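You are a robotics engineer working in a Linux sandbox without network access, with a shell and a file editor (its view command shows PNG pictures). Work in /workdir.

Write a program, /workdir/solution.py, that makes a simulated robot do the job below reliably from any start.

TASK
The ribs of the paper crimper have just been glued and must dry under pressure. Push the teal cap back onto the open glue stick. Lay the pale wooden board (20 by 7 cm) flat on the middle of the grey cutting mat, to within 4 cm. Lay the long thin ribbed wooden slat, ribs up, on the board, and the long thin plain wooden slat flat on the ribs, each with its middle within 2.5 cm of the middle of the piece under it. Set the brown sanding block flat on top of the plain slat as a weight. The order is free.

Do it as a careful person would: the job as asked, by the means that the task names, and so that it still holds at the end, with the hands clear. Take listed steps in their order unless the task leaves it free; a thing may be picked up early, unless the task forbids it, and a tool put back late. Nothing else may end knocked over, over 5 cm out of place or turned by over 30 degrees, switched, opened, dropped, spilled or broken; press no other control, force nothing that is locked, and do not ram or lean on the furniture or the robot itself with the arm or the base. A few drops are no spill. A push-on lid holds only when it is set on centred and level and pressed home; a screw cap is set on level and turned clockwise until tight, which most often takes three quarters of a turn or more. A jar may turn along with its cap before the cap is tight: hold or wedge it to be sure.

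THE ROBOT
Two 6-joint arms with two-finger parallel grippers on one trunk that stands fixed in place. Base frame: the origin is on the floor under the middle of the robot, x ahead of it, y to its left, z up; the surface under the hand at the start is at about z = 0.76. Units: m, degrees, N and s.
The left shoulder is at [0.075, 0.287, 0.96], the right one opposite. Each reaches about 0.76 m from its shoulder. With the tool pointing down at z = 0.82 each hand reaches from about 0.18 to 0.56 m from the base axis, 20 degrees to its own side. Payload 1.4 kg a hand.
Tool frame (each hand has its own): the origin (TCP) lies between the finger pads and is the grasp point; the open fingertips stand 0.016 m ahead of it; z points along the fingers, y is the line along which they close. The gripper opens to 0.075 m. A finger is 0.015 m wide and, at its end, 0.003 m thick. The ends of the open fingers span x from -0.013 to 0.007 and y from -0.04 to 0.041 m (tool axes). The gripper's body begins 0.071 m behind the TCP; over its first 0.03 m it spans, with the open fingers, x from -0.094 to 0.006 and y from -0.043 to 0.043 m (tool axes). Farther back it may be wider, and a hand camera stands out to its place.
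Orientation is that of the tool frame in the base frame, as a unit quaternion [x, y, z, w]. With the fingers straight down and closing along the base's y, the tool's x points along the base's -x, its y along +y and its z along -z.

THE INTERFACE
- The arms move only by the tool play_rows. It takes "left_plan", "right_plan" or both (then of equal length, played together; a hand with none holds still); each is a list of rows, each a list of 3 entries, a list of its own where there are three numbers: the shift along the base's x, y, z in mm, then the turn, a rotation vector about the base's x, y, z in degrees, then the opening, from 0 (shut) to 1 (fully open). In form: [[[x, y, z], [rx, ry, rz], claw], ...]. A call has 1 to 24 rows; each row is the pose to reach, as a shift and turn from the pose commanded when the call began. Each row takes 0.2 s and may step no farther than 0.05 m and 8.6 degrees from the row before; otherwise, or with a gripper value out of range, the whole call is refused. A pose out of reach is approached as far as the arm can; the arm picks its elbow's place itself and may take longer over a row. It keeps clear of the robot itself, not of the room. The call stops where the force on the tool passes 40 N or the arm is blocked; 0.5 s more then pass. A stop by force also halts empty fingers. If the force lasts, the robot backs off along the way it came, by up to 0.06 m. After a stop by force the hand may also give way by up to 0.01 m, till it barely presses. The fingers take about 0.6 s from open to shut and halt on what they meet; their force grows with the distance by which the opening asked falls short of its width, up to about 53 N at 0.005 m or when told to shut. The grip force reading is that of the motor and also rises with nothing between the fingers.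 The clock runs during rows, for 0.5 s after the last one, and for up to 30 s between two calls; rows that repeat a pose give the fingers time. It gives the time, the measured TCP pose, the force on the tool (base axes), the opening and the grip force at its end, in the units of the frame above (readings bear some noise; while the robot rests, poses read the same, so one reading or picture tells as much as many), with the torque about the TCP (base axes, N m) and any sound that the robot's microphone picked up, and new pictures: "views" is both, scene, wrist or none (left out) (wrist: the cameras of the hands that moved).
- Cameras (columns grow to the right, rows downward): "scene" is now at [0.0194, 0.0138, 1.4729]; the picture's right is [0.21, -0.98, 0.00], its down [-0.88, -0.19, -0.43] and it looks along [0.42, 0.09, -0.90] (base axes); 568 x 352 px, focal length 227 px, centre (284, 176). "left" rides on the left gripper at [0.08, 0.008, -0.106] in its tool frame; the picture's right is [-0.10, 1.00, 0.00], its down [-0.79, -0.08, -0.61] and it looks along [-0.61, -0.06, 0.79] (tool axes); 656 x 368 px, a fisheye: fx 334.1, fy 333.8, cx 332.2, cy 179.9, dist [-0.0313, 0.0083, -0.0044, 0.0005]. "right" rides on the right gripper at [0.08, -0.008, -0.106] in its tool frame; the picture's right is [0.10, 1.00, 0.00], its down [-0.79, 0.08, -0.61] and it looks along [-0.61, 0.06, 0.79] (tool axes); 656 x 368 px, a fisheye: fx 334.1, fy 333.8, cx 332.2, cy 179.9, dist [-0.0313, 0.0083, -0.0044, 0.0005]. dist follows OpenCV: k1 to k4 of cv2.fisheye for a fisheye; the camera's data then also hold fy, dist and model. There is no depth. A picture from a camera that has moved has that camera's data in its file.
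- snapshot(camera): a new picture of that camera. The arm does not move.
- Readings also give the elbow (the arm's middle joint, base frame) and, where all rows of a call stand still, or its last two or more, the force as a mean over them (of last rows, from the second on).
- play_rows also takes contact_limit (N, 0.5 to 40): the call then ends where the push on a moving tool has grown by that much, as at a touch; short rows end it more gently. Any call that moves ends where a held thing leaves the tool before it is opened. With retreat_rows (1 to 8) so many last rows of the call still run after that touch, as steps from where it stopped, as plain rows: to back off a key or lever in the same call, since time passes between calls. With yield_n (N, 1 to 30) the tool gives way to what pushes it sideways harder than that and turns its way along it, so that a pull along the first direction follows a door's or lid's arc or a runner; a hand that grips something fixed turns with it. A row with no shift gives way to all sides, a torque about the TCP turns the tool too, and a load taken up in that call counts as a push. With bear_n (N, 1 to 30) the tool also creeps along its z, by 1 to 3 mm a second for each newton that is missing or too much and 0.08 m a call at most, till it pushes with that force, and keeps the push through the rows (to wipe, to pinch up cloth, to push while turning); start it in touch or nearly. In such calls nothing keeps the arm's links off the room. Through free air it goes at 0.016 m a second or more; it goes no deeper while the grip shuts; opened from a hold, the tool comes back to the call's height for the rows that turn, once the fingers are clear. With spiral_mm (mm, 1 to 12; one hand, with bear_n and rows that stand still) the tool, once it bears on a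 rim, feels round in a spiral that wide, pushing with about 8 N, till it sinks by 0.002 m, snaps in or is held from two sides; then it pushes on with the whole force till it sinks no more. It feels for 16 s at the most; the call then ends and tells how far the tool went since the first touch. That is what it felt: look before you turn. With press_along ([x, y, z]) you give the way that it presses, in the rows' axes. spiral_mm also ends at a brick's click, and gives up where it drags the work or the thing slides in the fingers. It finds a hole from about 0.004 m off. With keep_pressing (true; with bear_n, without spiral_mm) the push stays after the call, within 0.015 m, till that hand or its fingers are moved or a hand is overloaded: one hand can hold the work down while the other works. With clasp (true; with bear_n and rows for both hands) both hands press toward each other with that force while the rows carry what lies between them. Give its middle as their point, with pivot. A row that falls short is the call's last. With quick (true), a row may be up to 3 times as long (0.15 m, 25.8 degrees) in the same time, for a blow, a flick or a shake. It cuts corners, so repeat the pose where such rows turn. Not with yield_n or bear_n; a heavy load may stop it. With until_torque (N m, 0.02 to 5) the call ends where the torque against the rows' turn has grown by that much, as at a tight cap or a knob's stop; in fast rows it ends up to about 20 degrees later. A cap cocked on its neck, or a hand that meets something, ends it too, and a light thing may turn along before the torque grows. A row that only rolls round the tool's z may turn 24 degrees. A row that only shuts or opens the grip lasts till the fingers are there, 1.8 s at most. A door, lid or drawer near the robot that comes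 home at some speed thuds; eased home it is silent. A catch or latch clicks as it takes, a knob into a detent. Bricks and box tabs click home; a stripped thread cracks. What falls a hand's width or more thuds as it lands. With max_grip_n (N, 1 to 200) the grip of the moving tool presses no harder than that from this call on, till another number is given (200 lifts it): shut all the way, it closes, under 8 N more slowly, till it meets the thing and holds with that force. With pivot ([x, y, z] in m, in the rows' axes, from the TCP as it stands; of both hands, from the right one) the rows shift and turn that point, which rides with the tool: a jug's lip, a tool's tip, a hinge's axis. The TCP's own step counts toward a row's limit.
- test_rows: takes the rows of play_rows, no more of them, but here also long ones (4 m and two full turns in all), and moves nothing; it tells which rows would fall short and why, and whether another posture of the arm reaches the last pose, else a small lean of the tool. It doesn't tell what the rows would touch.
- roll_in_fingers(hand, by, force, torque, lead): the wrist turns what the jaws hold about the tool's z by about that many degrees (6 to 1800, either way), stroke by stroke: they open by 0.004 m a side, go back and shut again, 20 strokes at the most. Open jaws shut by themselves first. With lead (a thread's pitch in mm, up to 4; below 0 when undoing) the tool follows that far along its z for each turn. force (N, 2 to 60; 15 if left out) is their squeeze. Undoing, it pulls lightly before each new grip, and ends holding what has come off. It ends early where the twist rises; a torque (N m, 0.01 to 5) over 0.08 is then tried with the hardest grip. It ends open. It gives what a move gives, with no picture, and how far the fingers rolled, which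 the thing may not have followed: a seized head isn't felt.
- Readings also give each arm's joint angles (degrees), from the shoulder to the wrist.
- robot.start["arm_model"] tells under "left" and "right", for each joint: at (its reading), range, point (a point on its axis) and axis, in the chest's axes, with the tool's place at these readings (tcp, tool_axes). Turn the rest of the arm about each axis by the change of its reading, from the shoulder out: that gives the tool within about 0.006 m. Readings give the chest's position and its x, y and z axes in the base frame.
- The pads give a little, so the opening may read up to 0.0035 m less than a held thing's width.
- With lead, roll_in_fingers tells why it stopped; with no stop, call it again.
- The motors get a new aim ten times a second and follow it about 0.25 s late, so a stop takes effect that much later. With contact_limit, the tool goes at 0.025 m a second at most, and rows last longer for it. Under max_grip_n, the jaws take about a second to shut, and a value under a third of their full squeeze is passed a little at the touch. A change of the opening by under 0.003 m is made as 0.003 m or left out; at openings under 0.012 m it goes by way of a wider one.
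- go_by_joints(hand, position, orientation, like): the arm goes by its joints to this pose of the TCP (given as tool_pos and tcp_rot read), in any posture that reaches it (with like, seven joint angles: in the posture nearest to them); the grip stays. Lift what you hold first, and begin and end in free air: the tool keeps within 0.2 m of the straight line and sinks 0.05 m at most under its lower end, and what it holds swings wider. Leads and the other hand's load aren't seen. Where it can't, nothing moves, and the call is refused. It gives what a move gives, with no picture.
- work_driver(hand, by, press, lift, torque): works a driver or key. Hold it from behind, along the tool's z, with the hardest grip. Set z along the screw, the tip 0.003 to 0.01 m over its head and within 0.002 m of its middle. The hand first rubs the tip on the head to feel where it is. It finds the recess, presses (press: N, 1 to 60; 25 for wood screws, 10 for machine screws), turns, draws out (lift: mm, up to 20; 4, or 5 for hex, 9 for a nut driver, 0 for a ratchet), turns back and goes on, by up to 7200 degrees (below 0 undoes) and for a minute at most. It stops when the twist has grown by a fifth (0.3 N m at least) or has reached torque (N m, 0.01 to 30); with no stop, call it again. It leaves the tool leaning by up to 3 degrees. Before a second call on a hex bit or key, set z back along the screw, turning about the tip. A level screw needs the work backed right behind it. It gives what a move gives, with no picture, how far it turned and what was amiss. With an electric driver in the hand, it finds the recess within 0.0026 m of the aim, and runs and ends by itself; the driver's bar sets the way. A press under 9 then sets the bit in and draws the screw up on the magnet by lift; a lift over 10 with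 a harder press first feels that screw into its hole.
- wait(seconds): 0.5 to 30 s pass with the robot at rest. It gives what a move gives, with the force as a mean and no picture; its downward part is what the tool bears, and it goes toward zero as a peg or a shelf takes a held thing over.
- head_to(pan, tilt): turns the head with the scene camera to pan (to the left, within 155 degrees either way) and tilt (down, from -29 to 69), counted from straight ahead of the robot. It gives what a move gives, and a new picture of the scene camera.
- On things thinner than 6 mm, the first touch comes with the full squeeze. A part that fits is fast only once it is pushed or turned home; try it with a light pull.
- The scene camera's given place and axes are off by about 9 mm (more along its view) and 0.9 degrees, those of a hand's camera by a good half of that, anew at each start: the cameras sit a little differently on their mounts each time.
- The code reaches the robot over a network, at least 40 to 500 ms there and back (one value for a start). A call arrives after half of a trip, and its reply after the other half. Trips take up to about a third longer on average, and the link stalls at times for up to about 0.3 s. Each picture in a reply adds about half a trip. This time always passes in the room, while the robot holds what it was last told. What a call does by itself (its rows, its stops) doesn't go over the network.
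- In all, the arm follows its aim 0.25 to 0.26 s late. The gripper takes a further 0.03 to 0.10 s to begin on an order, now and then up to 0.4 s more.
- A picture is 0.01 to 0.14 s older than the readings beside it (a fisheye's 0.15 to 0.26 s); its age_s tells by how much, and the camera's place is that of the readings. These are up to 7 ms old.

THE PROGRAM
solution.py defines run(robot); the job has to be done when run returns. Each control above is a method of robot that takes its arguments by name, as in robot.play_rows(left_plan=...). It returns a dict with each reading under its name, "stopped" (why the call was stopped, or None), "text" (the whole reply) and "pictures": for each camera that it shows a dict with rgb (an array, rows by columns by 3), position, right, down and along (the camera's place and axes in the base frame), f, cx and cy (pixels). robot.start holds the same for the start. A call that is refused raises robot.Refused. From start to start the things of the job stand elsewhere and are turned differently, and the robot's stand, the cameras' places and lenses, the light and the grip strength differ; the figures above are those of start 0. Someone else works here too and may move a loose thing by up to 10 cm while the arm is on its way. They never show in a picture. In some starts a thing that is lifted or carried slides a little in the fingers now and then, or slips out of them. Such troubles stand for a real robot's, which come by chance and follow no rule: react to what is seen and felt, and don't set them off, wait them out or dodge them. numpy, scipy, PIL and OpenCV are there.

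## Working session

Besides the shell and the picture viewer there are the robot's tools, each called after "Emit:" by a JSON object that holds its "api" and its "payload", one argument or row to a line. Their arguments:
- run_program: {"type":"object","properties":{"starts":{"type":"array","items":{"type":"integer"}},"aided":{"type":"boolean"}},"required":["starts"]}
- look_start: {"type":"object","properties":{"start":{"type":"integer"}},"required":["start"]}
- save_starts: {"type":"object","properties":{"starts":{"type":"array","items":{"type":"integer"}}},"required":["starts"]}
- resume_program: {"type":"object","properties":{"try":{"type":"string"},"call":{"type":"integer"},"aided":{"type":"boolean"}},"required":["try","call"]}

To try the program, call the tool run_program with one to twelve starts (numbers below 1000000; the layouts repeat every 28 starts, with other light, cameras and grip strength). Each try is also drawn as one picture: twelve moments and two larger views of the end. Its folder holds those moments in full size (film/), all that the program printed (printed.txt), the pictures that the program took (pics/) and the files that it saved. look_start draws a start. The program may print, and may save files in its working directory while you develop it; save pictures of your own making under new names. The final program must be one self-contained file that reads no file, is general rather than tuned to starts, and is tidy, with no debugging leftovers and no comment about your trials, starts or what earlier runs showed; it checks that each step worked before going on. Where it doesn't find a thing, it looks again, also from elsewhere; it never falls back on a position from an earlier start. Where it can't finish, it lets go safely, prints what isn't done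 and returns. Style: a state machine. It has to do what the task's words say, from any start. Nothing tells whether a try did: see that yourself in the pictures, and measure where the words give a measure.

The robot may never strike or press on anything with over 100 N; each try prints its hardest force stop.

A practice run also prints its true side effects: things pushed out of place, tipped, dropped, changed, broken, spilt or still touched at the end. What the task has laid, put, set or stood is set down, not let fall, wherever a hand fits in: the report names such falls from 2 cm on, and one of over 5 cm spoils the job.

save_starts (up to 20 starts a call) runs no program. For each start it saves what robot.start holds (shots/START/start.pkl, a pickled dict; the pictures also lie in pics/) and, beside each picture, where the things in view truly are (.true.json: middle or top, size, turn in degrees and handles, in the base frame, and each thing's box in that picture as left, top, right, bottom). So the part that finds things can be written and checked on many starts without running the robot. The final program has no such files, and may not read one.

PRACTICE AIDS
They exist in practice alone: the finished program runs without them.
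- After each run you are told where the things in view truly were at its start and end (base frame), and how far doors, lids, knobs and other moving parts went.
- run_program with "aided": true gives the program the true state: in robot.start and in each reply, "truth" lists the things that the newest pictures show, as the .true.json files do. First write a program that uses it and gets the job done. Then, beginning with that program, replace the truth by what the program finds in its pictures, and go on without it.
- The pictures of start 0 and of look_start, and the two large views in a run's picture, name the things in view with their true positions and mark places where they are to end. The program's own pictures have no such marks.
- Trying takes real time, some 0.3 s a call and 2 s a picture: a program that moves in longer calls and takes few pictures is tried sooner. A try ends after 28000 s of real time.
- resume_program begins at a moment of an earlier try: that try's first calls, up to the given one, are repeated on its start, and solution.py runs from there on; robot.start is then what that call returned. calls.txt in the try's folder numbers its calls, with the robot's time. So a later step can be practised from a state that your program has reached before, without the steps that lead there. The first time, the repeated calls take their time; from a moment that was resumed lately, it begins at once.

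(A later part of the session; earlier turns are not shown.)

```bash
cd /workdir && cat src/h_job.py
```

```text
# ---------------------------------------------------------------- the job

MOST_SETBACKS = 14
MOST_DECISIONS = 60


class State(Enum):
    SURVEY = auto()
    DECIDE = auto()
    APPROACH = auto()
    GRASP = auto()
    CARRY = auto()
    PRESS_CAP = auto()
    SET_DOWN = auto()
    RELEASE = auto()
    RECOVER = auto()
    CONFIRM = auto()
    GIVE_UP = auto()
    DONE = auto()


class Job:
    """The state machine. Each state is the method of its name and gives the next state."""

    def __init__(self, robot):
        self.robot = robot
        self.arms = [Arm(name, robot.start) for name in ("left", "right")]
        self.driver = Driver(robot, self.arms)
        self.sight = Sight(robot, self.arms)
        self.transfer = self.layout = self.stick_home = self.stick_left_at = None
        self.planned_on = {}
        self.holding = False
        self.setbacks = self.decisions = 0

    def run(self):
        state = State.SURVEY
        while state is not State.DONE:
            try:
                state = getattr(self, state.name.lower())()
            except (Trouble, self.robot.Refused) as trouble:
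                print(f"{state.name}: {trouble}")
                self.setbacks += 1
                state = State.RECOVER if self.setbacks <= MOST_SETBACKS else State.GIVE_UP

    # ---- states

    def survey(self):
        for arm in self.arms:
            self.park(arm)
        self.sight.survey()
        for arm in self.arms:
            for point in self.sight.worth_a_look(arm):
                self.look_at(arm, point, bearing(point - arm.base))
        if self.sight.missing():
            raise Trouble("not found: " + ", ".join(self.sight.missing()))
        return State.DECIDE

    def decide(self):
        self.decisions += 1
        if self.decisions > MOST_DECISIONS:
            return State.GIVE_UP
        if self.sight.missing():
            return State.SURVEY
        self.watch_stick()
        if not self.left_to_do():
            return State.CONFIRM
        self.transfer = self.next_transfer()
        self.planned_on = dict(self.scene)
        return State.APPROACH

    def approach(self):
        arm, thing = self.transfer.arm, self.transfer.thing
        tool = thing.pose @ self.transfer.grasp
        self.look_at(arm, (thing.pose.p + tool.p) / 2, tool_angles(tool.R)[0])
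        if self.disturbed():
            return State.DECIDE
        self.driver.grip(arm, thing.opening)
        self.travel(arm, self.pick_pose().shifted(HOVER * Z), MAT_TOP + CARRY_GAP)
        self.sight.look(arm)
        return State.DECIDE if self.disturbed() else State.GRASP

    def grasp(self):
        arm, thing = self.transfer.arm, self.scene[self.transfer.thing.name]
        tool = self.pick_pose()
        self.driver.line(arm, tool.shifted(0.01 * Z), CAREFUL)
        if thing.tips_at == 0 and thing.bottom < MAT_TOP + BOARD.height + 0.001:
            over = self.driver.touch_down(arm, tool, 0.008)
            thing = thing.at(thing.pose.shifted(over * Z))
        else:
            self.driver.line(arm, tool, SLOW)
            over = arm.pose.p[2] - tool.p[2]
        if over > 0.005:
            raise Trouble(f"the fingers were held up over the {thing.name}")
        self.driver.grip(arm, 0, thing.squeeze)
        self.holding = True
        self.transfer = replace(self.transfer, thing=thing, grasp=seated_grasp(thing, arm.pose, self.transfer.grasp))
        self.check_hold()
        self.driver.line(arm, arm.pose.shifted(0.015 * Z), 2 * SLOW)
        self.check_hold()
        return State.CARRY

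    def carry(self):
        arm, thing = self.transfer.arm, self.transfer.thing
        self.look_in_hand()
        lift = (TIP - SEAT + 0.028) if thing.name == CAP.name else CARRY_GAP
        goal = (self.transfer.target @ self.transfer.grasp).shifted(lift * Z)
        way, cost = carrying_route(self.transfer, arm.pose, goal, self.scene.values(), self.sight.mat)
        if cost == np.inf:
            raise Trouble(f"there is no way to carry the {thing.name}")
        self.driver.follow(arm, way, CAREFUL)
        self.look_in_hand()
        return State.PRESS_CAP if thing.name == CAP.name else State.SET_DOWN

    def press_cap(self):
        arm, grasp = self.transfer.arm, self.transfer.grasp

        def rim_at(height, ahead, tilt):
            stick = self.scene[STICK.name].pose
            rim = Pose(stick.p + height * Z, self.transfer.target.R) @ tipped_cap(grasp, tilt)
            tool = rim @ grasp
            return tool.shifted(ahead * heading(tool_angles(tool.R)[0]))

        for height in (TIP + 0.022, TIP + 0.009):
            self.driver.line(arm, rim_at(height, 0, CAP_TILT), SLOW)
            self.look_in_hand()
            grasp = self.transfer.grasp
        for height, ahead, tilt in ((NECK + 0.005, 0, CAP_TILT), (NECK - 0.002, -0.003, CAP_TILT),
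                                    (NECK - 0.005, -0.001, CAP_TILT / 2), (SEAT + 0.004, 0, 0)):
            goal = rim_at(height, ahead, tilt)
            self.driver.line(arm, goal, SLOW)
            if arm.pose.p[2] - goal.p[2] > 0.005:
                raise Trouble("the cap does not go over the glue stick's neck")
        self.driver.heard = ""
        self.driver.touch_down(arm, rim_at(SEAT + 0.002, 0, 0), 0.008)
        for _ in range(9):
            self.driver.press(arm, goal, 2.5)
            if "snap" in self.driver.heard:
                break
        else:
            raise Trouble("the cap did not snap home")
        self.sight.note_capped()
        return State.RELEASE

    def set_down(self):
        arm = self.transfer.arm
        self.driver.line(arm, (self.transfer.target @ self.transfer.grasp).shifted(0.01 * Z), 2 * SLOW)
        self.look_in_hand()
        if self.driver.touch_down(arm, self.transfer.target @ self.transfer.grasp, 0.015) > 0.006:
            raise Trouble(f"the {self.transfer.thing.name} was held up over its place")
        self.sight.note_placed(self.transfer.thing.at(self.transfer.target))
        self.stick_left_at = self.scene[STICK.name].pose.p
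        return State.RELEASE

    def release(self):
        arm, thing = self.transfer.arm, self.transfer.thing
        self.let_go(arm, thing.opening)
        self.sight.look(arm)
        self.look_at(arm, self.transfer.target.p, tool_angles(arm.pose.R)[0])
        return State.DECIDE

    def recover(self):
        if self.holding and self.grips_something():
            self.put_back()
        elif self.holding:
            self.let_go(self.transfer.arm, self.transfer.thing.opening)
        self.layout = None
        return State.SURVEY

    def confirm(self):
        for arm in self.arms:
            self.park(arm)
        self.sight.survey()
        if self.sight.missing() or self.left_to_do():
            return State.SURVEY
        print("Done: the cap is on, and the board, both slats and the block are stacked on the mat.")
        return State.DONE

    def give_up(self):
        print("Not done: " + "; ".join(self.left_to_do()))
        return State.DONE

    # ---- deciding

    @property
    def scene(self):
        return self.sight.scene

    def left_to_do(self):
        steps = [f"the {thing.name} is not in its place" for thing in STACK[stacked(self.scene, self.sight.mat):]]
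        if not self.sight.capped:
            steps.insert(0, "the cap is not on the glue stick")
        if STICK.name in self.scene and norm(self.scene[STICK.name].pose.p - self.stick_home) > 0.045:
            steps.append("the glue stick is not back in its place")
        return steps

    def watch_stick(self):
        """The glue stick belongs where it stood, or where someone else has put it."""
        place = self.scene[STICK.name].pose.p
        if self.stick_home is None or norm(place - self.stick_left_at) > 0.02:
            self.stick_home, self.layout = place, None
        self.stick_left_at = place

    def next_transfer(self):
        mat, things = self.sight.mat, list(self.scene.values())
        stick = self.scene[STICK.name]
        if not self.sight.capped:
            return self.chosen(CAP, capping_transfers(self.arms, self.scene[CAP.name], stick, things))
        level = stacked(self.scene, mat)
        if level == len(STACK):
            return self.chosen(STICK, homing_transfers(self.arms, stick, self.stick_home, things))
        if self.layout is None:
            self.layout = plan_layout(self.arms, mat, self.scene, level, self.stick_home)
        board, standing = self.layout
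        if apart(standing.pose, stick.pose) > 0.008:
            return self.chosen(STICK, Picks(self.arms, stick, things).to(standing.pose, things))
        if level and apart(board, self.scene[BOARD.name].pose) < 0.008:
            board = self.scene[BOARD.name].pose
        else:
            level = 0
        thing = self.scene[STACK[level].name]
        for later in (self.scene[later.name] for later in STACK[:level:-1]):
            if lane(board).gap_to(later) < 0 or (later.bottom > thing.bottom + 0.002 and later.gap_to(thing) < 0):
                return self.chosen(later, parking_transfers(self.arms, mat, later, things, board))
        target = board if level == 0 else place_on(self.scene, level)
        transfer = easiest(Picks(self.arms, thing, things).to(target, things), things, mat)
        return transfer or self.chosen(thing, parking_transfers(self.arms, mat, thing, things, board))

    def chosen(self, thing, transfers):
        transfer = easiest(transfers, self.scene.values(), self.sight.mat)
        if transfer is None:
            raise Trouble(f"there is no way to move the {thing.name}")
        return transfer

    def disturbed(self):
        """Whether something is not where it was when the transfer was planned."""
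        moved = [name for name, thing in self.planned_on.items()
                 if name not in self.scene or displacement(thing, self.scene[name]) > 0.012]
        if moved:
            self.layout = None
        return bool(moved)

    # ---- doing

    def pick_pose(self):
        return self.scene[self.transfer.thing.name].pose @ self.transfer.grasp

    def travel(self, arm, goal, floor):
        way, cost = route(arm, arm.pose, goal, Body.of_hand(arm.opening), self.scene.values(), floor, self.sight.mat)
        if cost == np.inf:
            raise Trouble(f"the {arm.name} hand finds no way")
        self.driver.follow(arm, way.then(goal), FAST)

    def park(self, arm):
        if norm(arm.pose.p - PARKED[arm.name].p) > 0.04:
            self.travel(arm, PARKED[arm.name], MAT_TOP + HOVER)

    def look_at(self, arm, point, yaw):
        self.park(next(other for other in self.arms if other is not arm))
        self.travel(arm, viewpoint(arm, point, yaw), MAT_TOP + CARRY_GAP)
        if arm.claw < 1:
            self.driver.grip(arm, FULL_OPENING)
        self.sight.look(arm)

    def grips_something(self):
        return self.transfer.arm.opening > 0.004

    def check_hold(self):
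        thing, opening = self.transfer.thing, self.transfer.arm.opening
        if not -0.005 < opening - thing.width < 0.006:
            raise Trouble(f"the {thing.name} is not held: the fingers are {1000 * opening:.0f} mm apart")

    def look_in_hand(self):
        self.check_hold()
        grasp = self.sight.look_in_hand(self.transfer.arm, self.transfer.thing, self.transfer.grasp)
        self.transfer = replace(self.transfer, grasp=grasp)

    def let_go(self, arm, opening):
        self.driver.relax(arm)
        self.driver.grip(arm, opening)
        self.holding = False
        self.driver.line(arm, arm.pose.shifted(HOVER * Z), 2 * SLOW)

    def put_back(self):
        arm, thing = self.transfer.arm, self.transfer.thing
        origin = thing.pose @ self.transfer.grasp
        self.driver.relax(arm)
        if apart(arm.pose, origin) > 0.005:
            way, cost = carrying_route(self.transfer, arm.pose, origin.shifted(0.015 * Z), self.scene.values(), self.sight.mat)
            self.driver.follow(arm, way.then(origin.shifted(0.015 * Z)), CAREFUL)
        self.driver.touch_down(arm, origin, 0.02)
        self.let_go(arm, min(arm.opening + 0.015, FULL_OPENING))


def run(robot):
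    Job(robot).run()
```

```bash
cd /workdir && cat src/g_sight.py
```

```text
# ---------------------------------------------------------------- keeping track

HEAD_POSES = ((0, 58), (-12, 52), (12, 64), (12, 48), (-12, 66))
WORK_REACH, MOVE_REACH = 0.36, 0.13
BLIND_ZONE = replace(PLATFORM, length=PLATFORM.length + 0.06)


@dataclass
class Sighting:
    """A guess at a thing's place, and how the picture bears it out."""

    guess: Thing
    fit: Fit

    @staticmethod
    def of(view, guess, others):
        return Sighting(guess, fit_lying(view, guess, others))

    @property
    def support(self):
        """Marks for it less marks against it, counted in as many as it takes to know the thing."""
        return (2 * self.fit.agreeing - self.fit.expected) / (11 + 60 * self.guess.length)

    @property
    def thing(self):
        return self.guess.at(slid(self.guess, self.fit.x))

    @property
    def clear(self):
        """Whether most of the outline shows, with an end, without which it might lie anywhere along its length."""
        along = np.sqrt(np.linalg.inv(self.fit.information + np.eye(3))[0, 0])
        return along < 0.004 and self.fit.share > (0.55 if self.guess.hue is CORK else 0.73)

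    def blended(self, view):
        """Between the guess and the fit; the nearer the camera, the more the fit counts."""
        scale = np.array([1, 1, np.degrees(2 / self.guess.length)])
        known = np.diag((0.0015 * scale) ** 2)
        noise = np.diag((0.0005 * (view.grain(self.guess.pose.p) / 0.0006) ** 2 * scale) ** 2)
        noise += np.linalg.inv(self.fit.information + np.diag((1 / scale) ** 2))
        precision = np.linalg.inv(known + noise)
        step = self.fit.x if self.fit.x @ precision @ self.fit.x > 9 else known @ precision @ self.fit.x
        return self.guess.at(slid(self.guess, step))


class Sight:
    """What the pictures have shown of the mat and the things."""

    def __init__(self, driver):
        self.driver = driver
        self.mat = None
        self.scene, self.whites = {}, {}
        self.doubted = set(KINDS)
        self.capped = False

    def missing(self):
        return sorted(self.doubted)

    def things(self, held=None):
        return list({**self.scene, held.name: held}.values() if held else self.scene.values())

    def note_capped(self):
        self.capped = True
        self.doubted.discard(CAP.name)
        del self.scene[CAP.name]

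    def note_placed(self, thing):
        self.scene[thing.name] = thing
        self.doubted.discard(thing.name)

    def survey(self):
        """Looks with the head, from more sides while something is missing."""
        for pan, tilt in HEAD_POSES:
            view = View(self.driver.robot.head_to(pan=pan, tilt=tilt)["pictures"]["scene"])
            if self.place_head(view):
                self.balance(view, "scene", self.things())
                self.update(view)
                if not self.missing():
                    break
        if self.mat is None:
            raise Trouble("the cutting mat is not found")

    def place_head(self, view):
        mat = self.mat or find_mat(view)
        fit = register(view, mat, HEAD_DOUBT, self.things(), search=True)
        if fit.agreeing < 80 or fit.share < 0.6:
            return False
        self.mat, view.pose = mat, view.pose.nudged(fit.x)
        return True

    def hand_view(self, arm, held=None):
        """A picture of the hand's camera, placed by the mat in it."""
        self.driver.settle()
        view = View(self.driver.robot.snapshot(camera=arm.name)["pictures"][arm.name])
        if held is None and arm.finger_fits < 4:
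            arm.fit_fingers(view)
        arm.hide_hand(view)
        arm.learn(view, self.mat, self.things(held))
        self.balance(view, arm.name, self.things(held))
        return view

    def look(self, arm):
        view = self.hand_view(arm)
        if arm.calibrated:
            self.update(view)

    def look_in_hand(self, arm, thing, grasp):
        """Looks with a hand that holds the thing; gives the tool's pose in the thing's frame."""
        view = self.hand_view(arm, thing.at(arm.pose @ grasp.inverse()))
        tool = view.pose @ arm.camera_in_tool().inverse()
        grasp = fit_held(view, thing, tool, grasp, [other for other in self.things() if other.name != thing.name])
        self.update(view, thing.at(tool @ grasp.inverse()))
        return grasp

    def balance(self, view, camera, things):
        white = mat_white(view, self.mat, things)
        if white is not None:
            self.whites[camera] = white
        view.balance(self.whites.get(camera, np.ones(3)))

    def update(self, view, held=None):
        """Checks each thing against the picture, and seeks those that are not where they were."""
        for kind in (STICK, CAP, BLOCK, BOARD, PLAIN, RIBBED):
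            if (held and held.name == kind.name) or (kind is CAP and self.capped):
                continue
            others = [BLIND_ZONE, *(thing for thing in self.things(held) if thing.name != kind.name)]
            found = self.locate(view, OPEN_STICK if kind is STICK and not self.capped else kind, others)
            if found:
                self.note_placed(kind.at(found.pose))
            else:
                self.doubted.add(kind.name)

    def locate(self, view, kind, others):
        """The thing where the picture shows it, or where it was if that can't be seen; None if it is gone."""
        last = kind.at(self.scene[kind.name].pose if kind.name in self.scene else self.mat)
        sure = kind.name not in self.doubted
        best = kept = Sighting.of(view, last, others)
        if not sure or kept.support < 1 or kept.fit.share < 0.93:
            guesses = candidates(view, last, MOVE_REACH, 20, others)
            if not sure:
                guesses += candidates(view, kind.at(self.mat), WORK_REACH, 90, others)
            least = max(1, 1.05 * kept.support + 0.2) if sure else 1
            for sighting in (Sighting.of(view, resting(guess, self.mat, others), others) for guess in guesses):
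                if sighting.support > least and sighting.clear and has_its_hue(view, sighting.thing, others):
                    best, least = sighting, sighting.support
        if best is not kept:
            turned = 0 if kind.round else wrap(best.thing.pose.yaw - last.pose.yaw, 180)
            return kind.at(level_pose(*best.thing.pose.p, last.pose.yaw + turned))
        if kept.support < -0.5 and kept.fit.share < 0.35 or not (sure or kind.name in self.scene and kept.support > 1 and kept.clear):
            return None
        return kept.blended(view) if kept.fit.share > 0.55 and kept.fit.agreeing >= 12 else last
```

```bash
cd /workdir && cat src/c_0things.py src/c_mat.py src/d_arm.py
```

```text
# ---------------------------------------------------------------- things

TABLE_TOP = 0.760
MAT_TOP = 0.762
MAT_HALF = np.array([0.161, 0.237])
# Hues: redness and its spread, blueness and its spread.
WOOD, RIBS, CORK = (0.01, 0.04, -0.33, 0.09), (0.06, 0.06, -0.41, 0.11), (0.22, 0.065, -0.32, 0.16)
TEAL, PURPLE = (-0.4, 0.16, 0.0, 0.25), (0.4, 0.16, 0.55, 0.19)


@dataclass(frozen=True, eq=False)
class Thing:
    """A box or an upright cylinder. Its pose is the middle of its underside, x along its length."""

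    name: str
    length: float
    width: float
    height: float
    hue: tuple = None
    tips_at: float = 0.0
    opening: float = 0.0
    squeeze: float = 0.0
    pose: Pose = None

    def at(self, pose):
        return replace(self, pose=pose)

    @property
    def round(self):
        return self.length == self.width

    @property
    def slat(self):
        return self.length > 10 * self.width

    @property
    def half(self):
        return np.array([self.length, self.width]) / 2

    @property
    def bottom(self):
        return self.pose.p[2]

    @property
    def top(self):
        return self.bottom + self.height

    @cached_property
    def cloud(self):
        """Points that fill the underside, in the thing's own frame."""
        if self.round:
            return heading(np.arange(0, 360, 30)) * self.width / 2
        return combinations(*(np.linspace(-half, half, 2 + int(half / 0.008)) for half in self.half), [0])

    @cached_property
    def corners(self):
        """Those of the underside, counterclockwise."""
        if self.round:
            return heading(np.arange(0, 360, 12)) * self.width / 2
        return np.array([(1, 1, 0), (-1, 1, 0), (-1, -1, 0), (1, -1, 0)]) * [*self.half, 0]

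    def gap(self, points):
        """Level distance of points from the outline, below zero inside it."""
        local = abs((points - self.pose.p) @ self.pose.R[:, :2])
        if self.round:
            return norm(local) - self.width / 2
        beyond = local - self.half
        return norm(np.maximum(beyond, 0)) + np.minimum(beyond.max(-1), 0)

    def gap_to(self, other):
        return min(self.gap(other.pose.apply(other.cloud)).min(), other.gap(self.pose.apply(self.cloud)).min())

    def hides(self, eye, points, margin=0.002):
        """Whether the thing stands between the eye and each of the points."""
        to_local = self.pose.inverse()
        start = to_local.apply(eye) - self.height / 2 * Z
        ray = to_local.apply(points) - self.height / 2 * Z - start + 1e-9
        half = np.array([*self.half, self.height / 2]) + [margin, margin, 0]
        near, far = (-np.sign(ray) * half - start) / ray, (np.sign(ray) * half - start) / ray
        return np.maximum(near.max(-1), 0) < np.minimum(far.min(-1), 0.998)


BOARD = Thing("board", 0.2, 0.06, 0.012, WOOD, tips_at=0.002, opening=0.075, squeeze=50)
RIBBED = Thing("ribbed slat", 0.292, 0.02, 0.005, RIBS, tips_at=0.0, opening=0.032, squeeze=50)
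PLAIN = Thing("plain slat", 0.292, 0.02, 0.003, WOOD, tips_at=0.0, opening=0.032, squeeze=50)
BLOCK = Thing("sanding block", 0.11, 0.062, 0.03, CORK, tips_at=0.005, opening=0.075, squeeze=40)
CAP = Thing("cap", 0.025, 0.025, 0.024, TEAL, tips_at=0.007, opening=0.045, squeeze=30)
STICK = Thing("glue stick", 0.025, 0.025, 0.094, TEAL, tips_at=0.06, opening=0.045, squeeze=20)
STACK = (BOARD, RIBBED, PLAIN, BLOCK)
THINGS = STACK + (STICK, CAP)
KINDS = {thing.name: thing for thing in THINGS}

# Heights on the glue stick: the cap's rim when it is home, the top of the neck, the top of the glue.
SEAT, NECK, TIP = 0.070, 0.081, 0.089
OPEN_STICK = replace(STICK, height=TIP, hue=PURPLE)
PLATFORM = Thing("the robot's own platform", 0.33, 0.9, 0.85, pose=level_pose(0, 0, 0, 0))


def covered(eye, points, things, margin):
    """Which of the points some thing hides from the eye."""
    return np.any([np.zeros(points.shape[:-1], bool)] + [thing.hides(eye, points, margin) for thing in things], 0)


def on_mat(mat, points, margin=0.0):
    return (abs((points - mat.p) @ mat.R[:, :2]) < MAT_HALF - margin).all(-1)


def resting(thing, mat, others):
    """The thing at the height of what lies under its middle."""
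    on_the_mat = on_mat(mat, thing.pose.apply(thing.cloud)).mean() > 0.25
    tops = [other.top for other in others if other.height < 0.04 and other.gap(thing.pose.p) < 0
            and other.top < thing.bottom + 0.013 and THINGS.index(KINDS[other.name]) < THINGS.index(KINDS[thing.name])]
    return thing.at(level_pose(*thing.pose.p[:2], max([MAT_TOP if on_the_mat else TABLE_TOP] + tops), thing.pose.yaw))


# ---------------------------------------------------------------- the mat as a landmark

INCH = 0.0254
SQUARE_EDGE, MAT_EDGE, GRID_LINE = range(3)
HEAD_DOUBT = np.diag(np.array([0.01] * 3 + [1.0] * 3) ** 2)


def mat_marks():
    """Points, normals (toward the lighter or yellower side) and kinds of the mat's edges and lines."""
    marks = []
    frames = [((k * INCH, k * INCH), (-1) ** k, SQUARE_EDGE) for k in (1, 2, 3, 4)] + [(MAT_HALF, 1, MAT_EDGE)]
    for across, along, i in ((X, Y, 0), (Y, X, 1)):
        for (half, polarity, kind), side in itertools.product(frames, (1, -1)):
            for s in np.arange(0.004 - half[1 - i], half[1 - i] - 0.003, 0.005):
                marks.append((side * half[i] * across + s * along, side * polarity * across, kind))
        lines, cells = ((5, 8), (8, 5))[i]
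        for line, cell in itertools.product(range(-lines, lines + 1), np.arange(-cells, cells) + 0.5):
            if max(abs(line), abs(cell)) > 4:
                marks += [(INCH * (line * across + (cell + s) * along), across, GRID_LINE) for s in (-0.2, 0.2)]
    return tuple(np.array(column) for column in zip(*marks))


MARK_POINTS, MARK_NORMALS, MARK_KINDS = mat_marks()


def mat_evidence(view):
    """Per pixel: looks like the mat's ground, like its dark print, like the table."""
    shown = view.hidden < 0.5
    bright = cv2.dilate(view.light * shown, np.ones((41, 41), np.uint8))
    relative = view.light / (cv2.GaussianBlur(bright, (0, 0), 12) + 1)
    classes = [(view.yellow < 0.3) & (relative > 0.72),
               (view.yellow < 0.08) & (relative < 0.62) & (relative > 0.2),
               view.yellow > 0.42]
    return (np.stack(classes, -1) & shown[..., None]).astype(np.float32)


def search_mat(view, guess, reach, yaws, scales, step=0.004):
    """Coarse search round a guess; gives the pose at which the mat appears, and its apparent scale."""
    radius = np.hypot(*MAT_HALF) if max(abs(yaw) for yaw in yaws) > 15 else MAT_HALF + 0.025
    half = np.broadcast_to(radius, 2)
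    ground = plane_grid(guess, *(half + reach), step)
    evidence = view.sample(mat_evidence(view), view.project(ground))
    best = (-np.inf,)
    for yaw, scale in itertools.product(yaws, scales):
        local = abs(plane_grid(level_pose(0, 0, 0, -yaw), *half, step)[..., :2]) / scale
        ring = local.max(-1) // INCH
        dark, inside = (ring == 1) | (ring == 3), (local < MAT_HALF).all(-1)
        rim = (local < MAT_HALF + 0.025).all(-1) & ~inside
        template = np.stack([np.select([dark, ring < 4, inside, rim], [-2, 1, 0.3, -0.5]),
                             np.select([dark, inside], [2, -2]),
                             np.select([inside, rim], [-0.3, 0.5])], -1).astype(np.float32)
        _, score, _, (column, row) = cv2.minMaxLoc(cv2.matchTemplate(evidence, template, cv2.TM_CCORR))
        if score > best[0]:
            middle = ground[row + template.shape[0] // 2, column + template.shape[1] // 2]
            best = (score, Pose(middle, guess.R @ turn(Z, yaw)), scale)
    return best[1:]


def register(view, mat, covariance, things, search):
    """Fits the camera's pose to the mat; the fit's x is the step from view.pose."""
    points, outward = mat.apply(MARK_POINTS), MARK_NORMALS @ mat.R.T
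    tangents = np.cross(outward, Z)
    uncovered = ~covered(view.pose.p, points, things, 0.005)
    start = None
    if search:
        apparent, scale = search_mat(view, mat, 0.08, (-6, -3, 0, 3, 6), (0.9, 0.95, 1, 1.05, 1.1))
        relative = apparent.inverse() @ view.pose
        start = (mat @ Pose(relative.p / scale, relative.R)).minus(view.pose)

    def marks_at(x, radius):
        pixels, normals, scale = image_normals(view, points, tangents, outward, view.pose.nudged(x))
        spacing = scale * INCH * 1000
        resolved = np.where(MARK_KINDS == GRID_LINE, (spacing > 12) & (radius in (2, 3)), spacing > 4)
        usable = view.shows(pixels) & uncovered & resolved
        kinds = MARK_KINDS[usable, None]

        def respond(scan):
            light, yellow = scan.read(view.light), scan.read(view.yellow)
            level = np.percentile(light, 90, axis=1, keepdims=True) + 10
            grey = [scan.at(yellow, k) < 0.33 for k in (-4, 0, 4)]
            return np.select([kinds == SQUARE_EDGE, kinds == MAT_EDGE],
                             [scan.rise(light) / level / 0.15 * (grey[0] & grey[2]), scan.rise(yellow) / 0.1 * grey[0]],
                             scan.dip(light) / level / 0.015 * grey[1])

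        return Marks(lambda y: view.project(points[usable], view.pose.nudged(y)), normals[usable], respond,
                     np.array([1.0, 0.5, 0.45])[kinds[:, 0]])

    return fit_edges(view, marks_at, covariance, POSE_STEPS, start)


def find_mat(view):
    """The mat's pose, taking the camera to be where it is said to be."""
    ahead = level_pose(*view.at_height(view.centre, MAT_TOP), 0)
    mat = search_mat(view, ahead, 0.25, range(-90, 90, 5), (1,), step=0.005)[0]
    fitted = view.pose.nudged(register(view, mat, HEAD_DOUBT, [], search=True).x)
    middle, first, second = view.at_height(view.project(mat.apply([0 * X, -0.1 * X, 0.1 * X]), fitted), MAT_TOP)
    return level_pose(*middle, bearing(second - first))


def mat_white(view, mat, things):
    """The colour in which the mat's ground appears; None if too little of it shows."""
    points = mat.apply(MARK_POINTS[MARK_KINDS == GRID_LINE] + [0.008, 0.008, 0])
    pixels = view.project(points)
    colours = view.sample(view.rgb, pixels)
    bare = view.shows(pixels) & ~covered(view.pose.p, points, things, 0.01) & (view.sample(view.yellow, pixels) < 0.25)
    colours = colours[bare & (colours.max(1) < 250)]
    return np.median(colours, 0) if len(colours) > 25 else None


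# ---------------------------------------------------------------- arms and hands

UPPER_ARM, FOREARM, WRIST, HAND, CRANK, SHOULDER = 0.264, np.array([0.245, 0.0, 0.06]), 0.074, 0.1663, 0.044, 0.02
MOVING_JOINTS = [0, 1, 3, 4, 5, 6]
JOINT_LAG = np.array([0.2, 0.62, 0.5, 0.55, 0.35, 0.4])
JOINT_STIFFNESS = np.array([80, 80, 80, 12, 10, 10])
STRAIGHT_ELBOW, FOLDED_ELBOW = 19, 146
HAND_WEIGHT_AT = np.array([-0.04, 0, -0.1])
FULL_OPENING = 0.075
# Outline of a finger as its hand's camera sees it: x, distance outside the pad, z.
FINGER_OUTLINE = np.array([[8.3, 23.5, -57.5], [7.6, 6.1, -14.2], [7.1, 1.7, 12.9],
                           [5.0, 0, 15.7], [-6.4, 0, 16.1], [-36.1, 0, -23.0]]) / 1000
FINGER_ROOT = np.array([[9, 0, -70], [9, 30, -70], [-72, 0, -70], [-72, 30, -70]]) / 1000
FINGERTIP = np.array([0.0, 0.0, 0.014])


def on_finger(points, side, opening):
    return (points + [0, opening / 2, 0]) * [1, side, 1]


class Arm:
    """An arm's kinematics, with the errors of its readings learnt from pictures of the mat.

    The learnt state: joint offsets (6), give under weight (6), shift of the base (3), turn of
    the camera about the fingertips (3), and a small pose error (6) that only holds nearby.
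    """

    SPREAD = np.r_[1.5, 2.5, 2.5, 3.5, 2, 3, 1e-3, 1, 1.5, 2, 2, 1e-3, [0.015] * 3, [0.25] * 3, [6e-4] * 3, [0.1] * 3]
    USUAL = np.r_[np.zeros(6), 0, 1.4, 1.5, 3.0, 5.0, 0, np.zeros(12)]
    NEARBY = slice(18, 24)

    def __init__(self, name, start):
        model = start["arm_model"][name]
        self.name, self.side = name, 1 if name == "left" else -1
        self.base = np.array(start["chest position"]) + [*model["point"][0][:2], model["point"][1][2]]
        self.limits = np.array(model["range"])[MOVING_JOINTS]
        self.limits[2, 1] = FOLDED_ELBOW
        self.state, self.covariance = self.USUAL.copy(), np.diag(self.SPREAD ** 2)
        self.joints = None
        self.read(start)
        self.aim, self.claw = self.joints, 1.0
        self.mount = self.forward(self.joints).inverse() @ View(start["pictures"][name]).pose
        self.mount_information = np.diag(1 / np.array([0.005] * 3 + [0.35] * 3) ** 2)
        self.finger_fits = 0
        self.calibrated = False

    def read(self, reply):
        rotation = Rotation.from_quat(reply[f"{self.name}_tcp_rot"]).as_matrix()
        joints = self.inverse(Pose(np.array(reply[f"{self.name}_tool_pos"]), rotation))
        told = np.array(reply[f"{self.name}_joint angles"])[MOVING_JOINTS]
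        if abs(joints - told).max() > 1:
            joints = told
        if self.joints is not None:
            self._forget(np.exp(-np.linalg.norm(joints - self.joints) / 25))
        self.joints = joints
        self.opening = reply[f"{self.name}_opening"]
        self.force = np.array(reply[f"{self.name}_wrist_force"])

    def _forget(self, kept):
        factor = np.ones(len(self.state))
        factor[self.NEARBY] = kept
        self.state = self.state * factor
        self.covariance = self.covariance * np.outer(factor, factor) + np.diag((1 - factor ** 2) * self.SPREAD ** 2)

    def chain(self, joints):
        """The tool's pose, and a point on each joint's axis with that axis."""
        side = self.side
        links = [(np.zeros(3), -side * Z, 0), (SHOULDER * X, Y, 0), (UPPER_ARM * Z, Y, 90),
                 (FOREARM, Y, 0), (WRIST * X, side * Z, 90), (np.zeros(3), -side * X, 0)]
        p, R, points, axes = self.base, np.eye(3), [], []
        for k, (link, axis, zero) in enumerate(links):
            p, R = p + R @ link, R @ turn(axis, joints[..., k] - zero)
            points.append(p + np.zeros(R.shape[:-1]))
            axes.append(R @ axis)
        return Pose(p + R @ [HAND, 0, -CRANK], R @ turn(Y, 90)), np.stack(points, -2), np.stack(axes, -2)

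    def forward(self, joints):
        return self.chain(joints)[0]

    def inverse(self, pose):
        """Joint angles for a pose; beyond its reach the elbow is straight."""
        wrist = pose.p - pose.R @ [CRANK, 0, HAND] - self.base
        swing = bearing(wrist)
        R = turn(Z, -swing) @ pose.R
        pitch = 90 - np.degrees(np.arctan2(R[..., 0, 2], -R[..., 2, 2]))
        yaw = np.degrees(np.arcsin(np.clip(R[..., 1, 2], -1, 1)))
        R = turn(Z, -yaw) @ turn(Y, -pitch) @ R
        roll = np.degrees(np.arctan2(R[..., 1, 0], -R[..., 2, 0]))
        out = norm(wrist[..., :2]) - SHOULDER - WRIST * np.cos(np.radians(pitch))
        up = wrist[..., 2] + WRIST * np.sin(np.radians(pitch))
        forearm = norm(FOREARM)
        bend = np.arccos(np.clip((out ** 2 + up ** 2 - UPPER_ARM ** 2 - forearm ** 2) / (2 * UPPER_ARM * forearm), -1, 1))
        shoulder = np.degrees(np.arctan2(out, up) - np.arctan2(forearm * np.sin(bend), UPPER_ARM + forearm * np.cos(bend)))
        elbow = np.degrees(bend + np.arctan2(FOREARM[2], FOREARM[0]))
        return np.stack([-self.side * swing, shoulder, elbow, pitch + 90 - shoulder - elbow,
                         90 + self.side * yaw, -self.side * roll], -1)

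    def _joint_errors(self, joints, state):
        tool, points, axes = self.chain(joints)
        lever = (tool.p + tool.R @ HAND_WEIGHT_AT)[..., None, :] - points
        return state[:6] + state[6:12] * np.cross(lever, axes)[..., 2]

    def true_pose(self, joints, state=None):
        state = self.state if state is None else state
        tool = self.forward(joints + self._joint_errors(joints, state))
        return tool.shifted(state[12:15]).nudged(state[self.NEARBY])

    @property
    def pose(self):
        return self.true_pose(self.joints)

    def joints_for(self, pose):
        """Joint readings that put the tool truly at this pose, and the degrees left to their limits."""
        true = self.inverse(pose.nudged(-self.state[self.NEARBY]).shifted(-self.state[12:15]))
        joints = true - self._joint_errors(true - self.state[:6], self.state)
        spare = np.minimum(joints - self.limits[:, 0], self.limits[:, 1] - joints).min(-1)
        return joints, np.minimum(spare, (np.minimum(true, joints)[..., 2] - STRAIGHT_ELBOW) / 2)

    def platform(self):
        """The robot's platform where this arm's own guard, which goes by the readings, takes it to be."""
        near = Pose(np.array([0.24, 0.05 * self.side, 0.85]), tool_axes(-45 * self.side, 10))
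        return PLATFORM.at(PLATFORM.pose.shifted(self.true_pose(self.inverse(near)).p - near.p))

    def camera_in_tool(self, state=None):
        twist = from_rotvec((self.state if state is None else state)[15:18])
        return Pose(FINGERTIP - twist @ FINGERTIP, twist) @ self.mount

    def camera_pose(self, state=None):
        return self.true_pose(self.joints, state) @ self.camera_in_tool(state)

    def fit_fingers(self, view):
        """Finds where the camera sits on the hand from the outline of the empty fingers."""
        points, tangents, outward = [], [], []
        for side in (1, -1):
            corners = on_finger(FINGER_OUTLINE, side, self.opening)
            for a, b, count in zip(corners, corners[1:], (10, 12, 3, 6, 14)):
                points += [a + (b - a) * (k + 0.5) / count for k in range(count)]
                tangents += [unit(b - a)] * count
                outward += [side * unit(np.cross(a - self.mount.p, b - a))] * count
        points, tangents, outward = np.array(points), np.array(tangents), np.array(outward)

        def respond(scan):
            light = scan.read(view.light)
            return scan.rise(light) / 40 * (scan.at(light, -4) < 85)

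        def marks_at(x, radius):
            normals = image_normals(view, points, tangents, outward, self.mount.nudged(x))[1]
            return Marks(lambda y: view.project(points, self.mount.nudged(y)), normals, respond, np.ones(len(points)))

        fit = fit_edges(view, marks_at, np.linalg.inv(self.mount_information), POSE_STEPS, noise=1.0)
        if fit.share > 0.5:
            self.mount = self.mount.nudged(fit.x)
            self.mount_information = self.mount_information + fit.information
            self.finger_fits += 1
        return fit

    def hide_hand(self, view):
        camera = self.camera_in_tool()
        for side in (1, -1):
            for part in (FINGER_OUTLINE[1:], np.r_[FINGER_OUTLINE[[0, 1, 5]], FINGER_ROOT]):
                view.hide(view.project(on_finger(part, side, self.opening), camera), 2)
        body = [(x, y, z) for x in (-0.094, 0.006) for y in (-0.06, 0.06) for z in (-0.06, -0.1)]
        view.hide(view.project(body, camera), 2)

    def learn(self, view, mat, things):
        """Sets the view's pose from the readings and the mat, and improves the arm's model by it."""
        view.pose = expected = self.camera_pose()
        slope = jacobian(lambda state: self.camera_pose(state).minus(expected), self.state, self.SPREAD * 1e-2)[1]
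        for doubt in (0.0, 0.1) if self.calibrated else (0.0,):
            believed = self.covariance + doubt * np.diag(self.SPREAD ** 2)
            covariance = slope @ believed @ slope.T + np.diag(np.array([2e-4] * 3 + [0.04] * 3) ** 2)
            fit = register(view, mat, 2 * covariance, things, search=not self.calibrated)
            if fit.agreeing >= (25 if self.calibrated and not doubt else 80) and fit.share > 0.75:
                precision = np.linalg.inv(covariance)
                gain = believed @ slope.T @ precision
                self.state = self.state + gain @ fit.x
                self.covariance = believed - gain @ (covariance - np.linalg.inv(precision + fit.information / 2)) @ gain.T
                view.pose = expected.nudged(fit.x)
                self.calibrated = True
                break
        return fit
```

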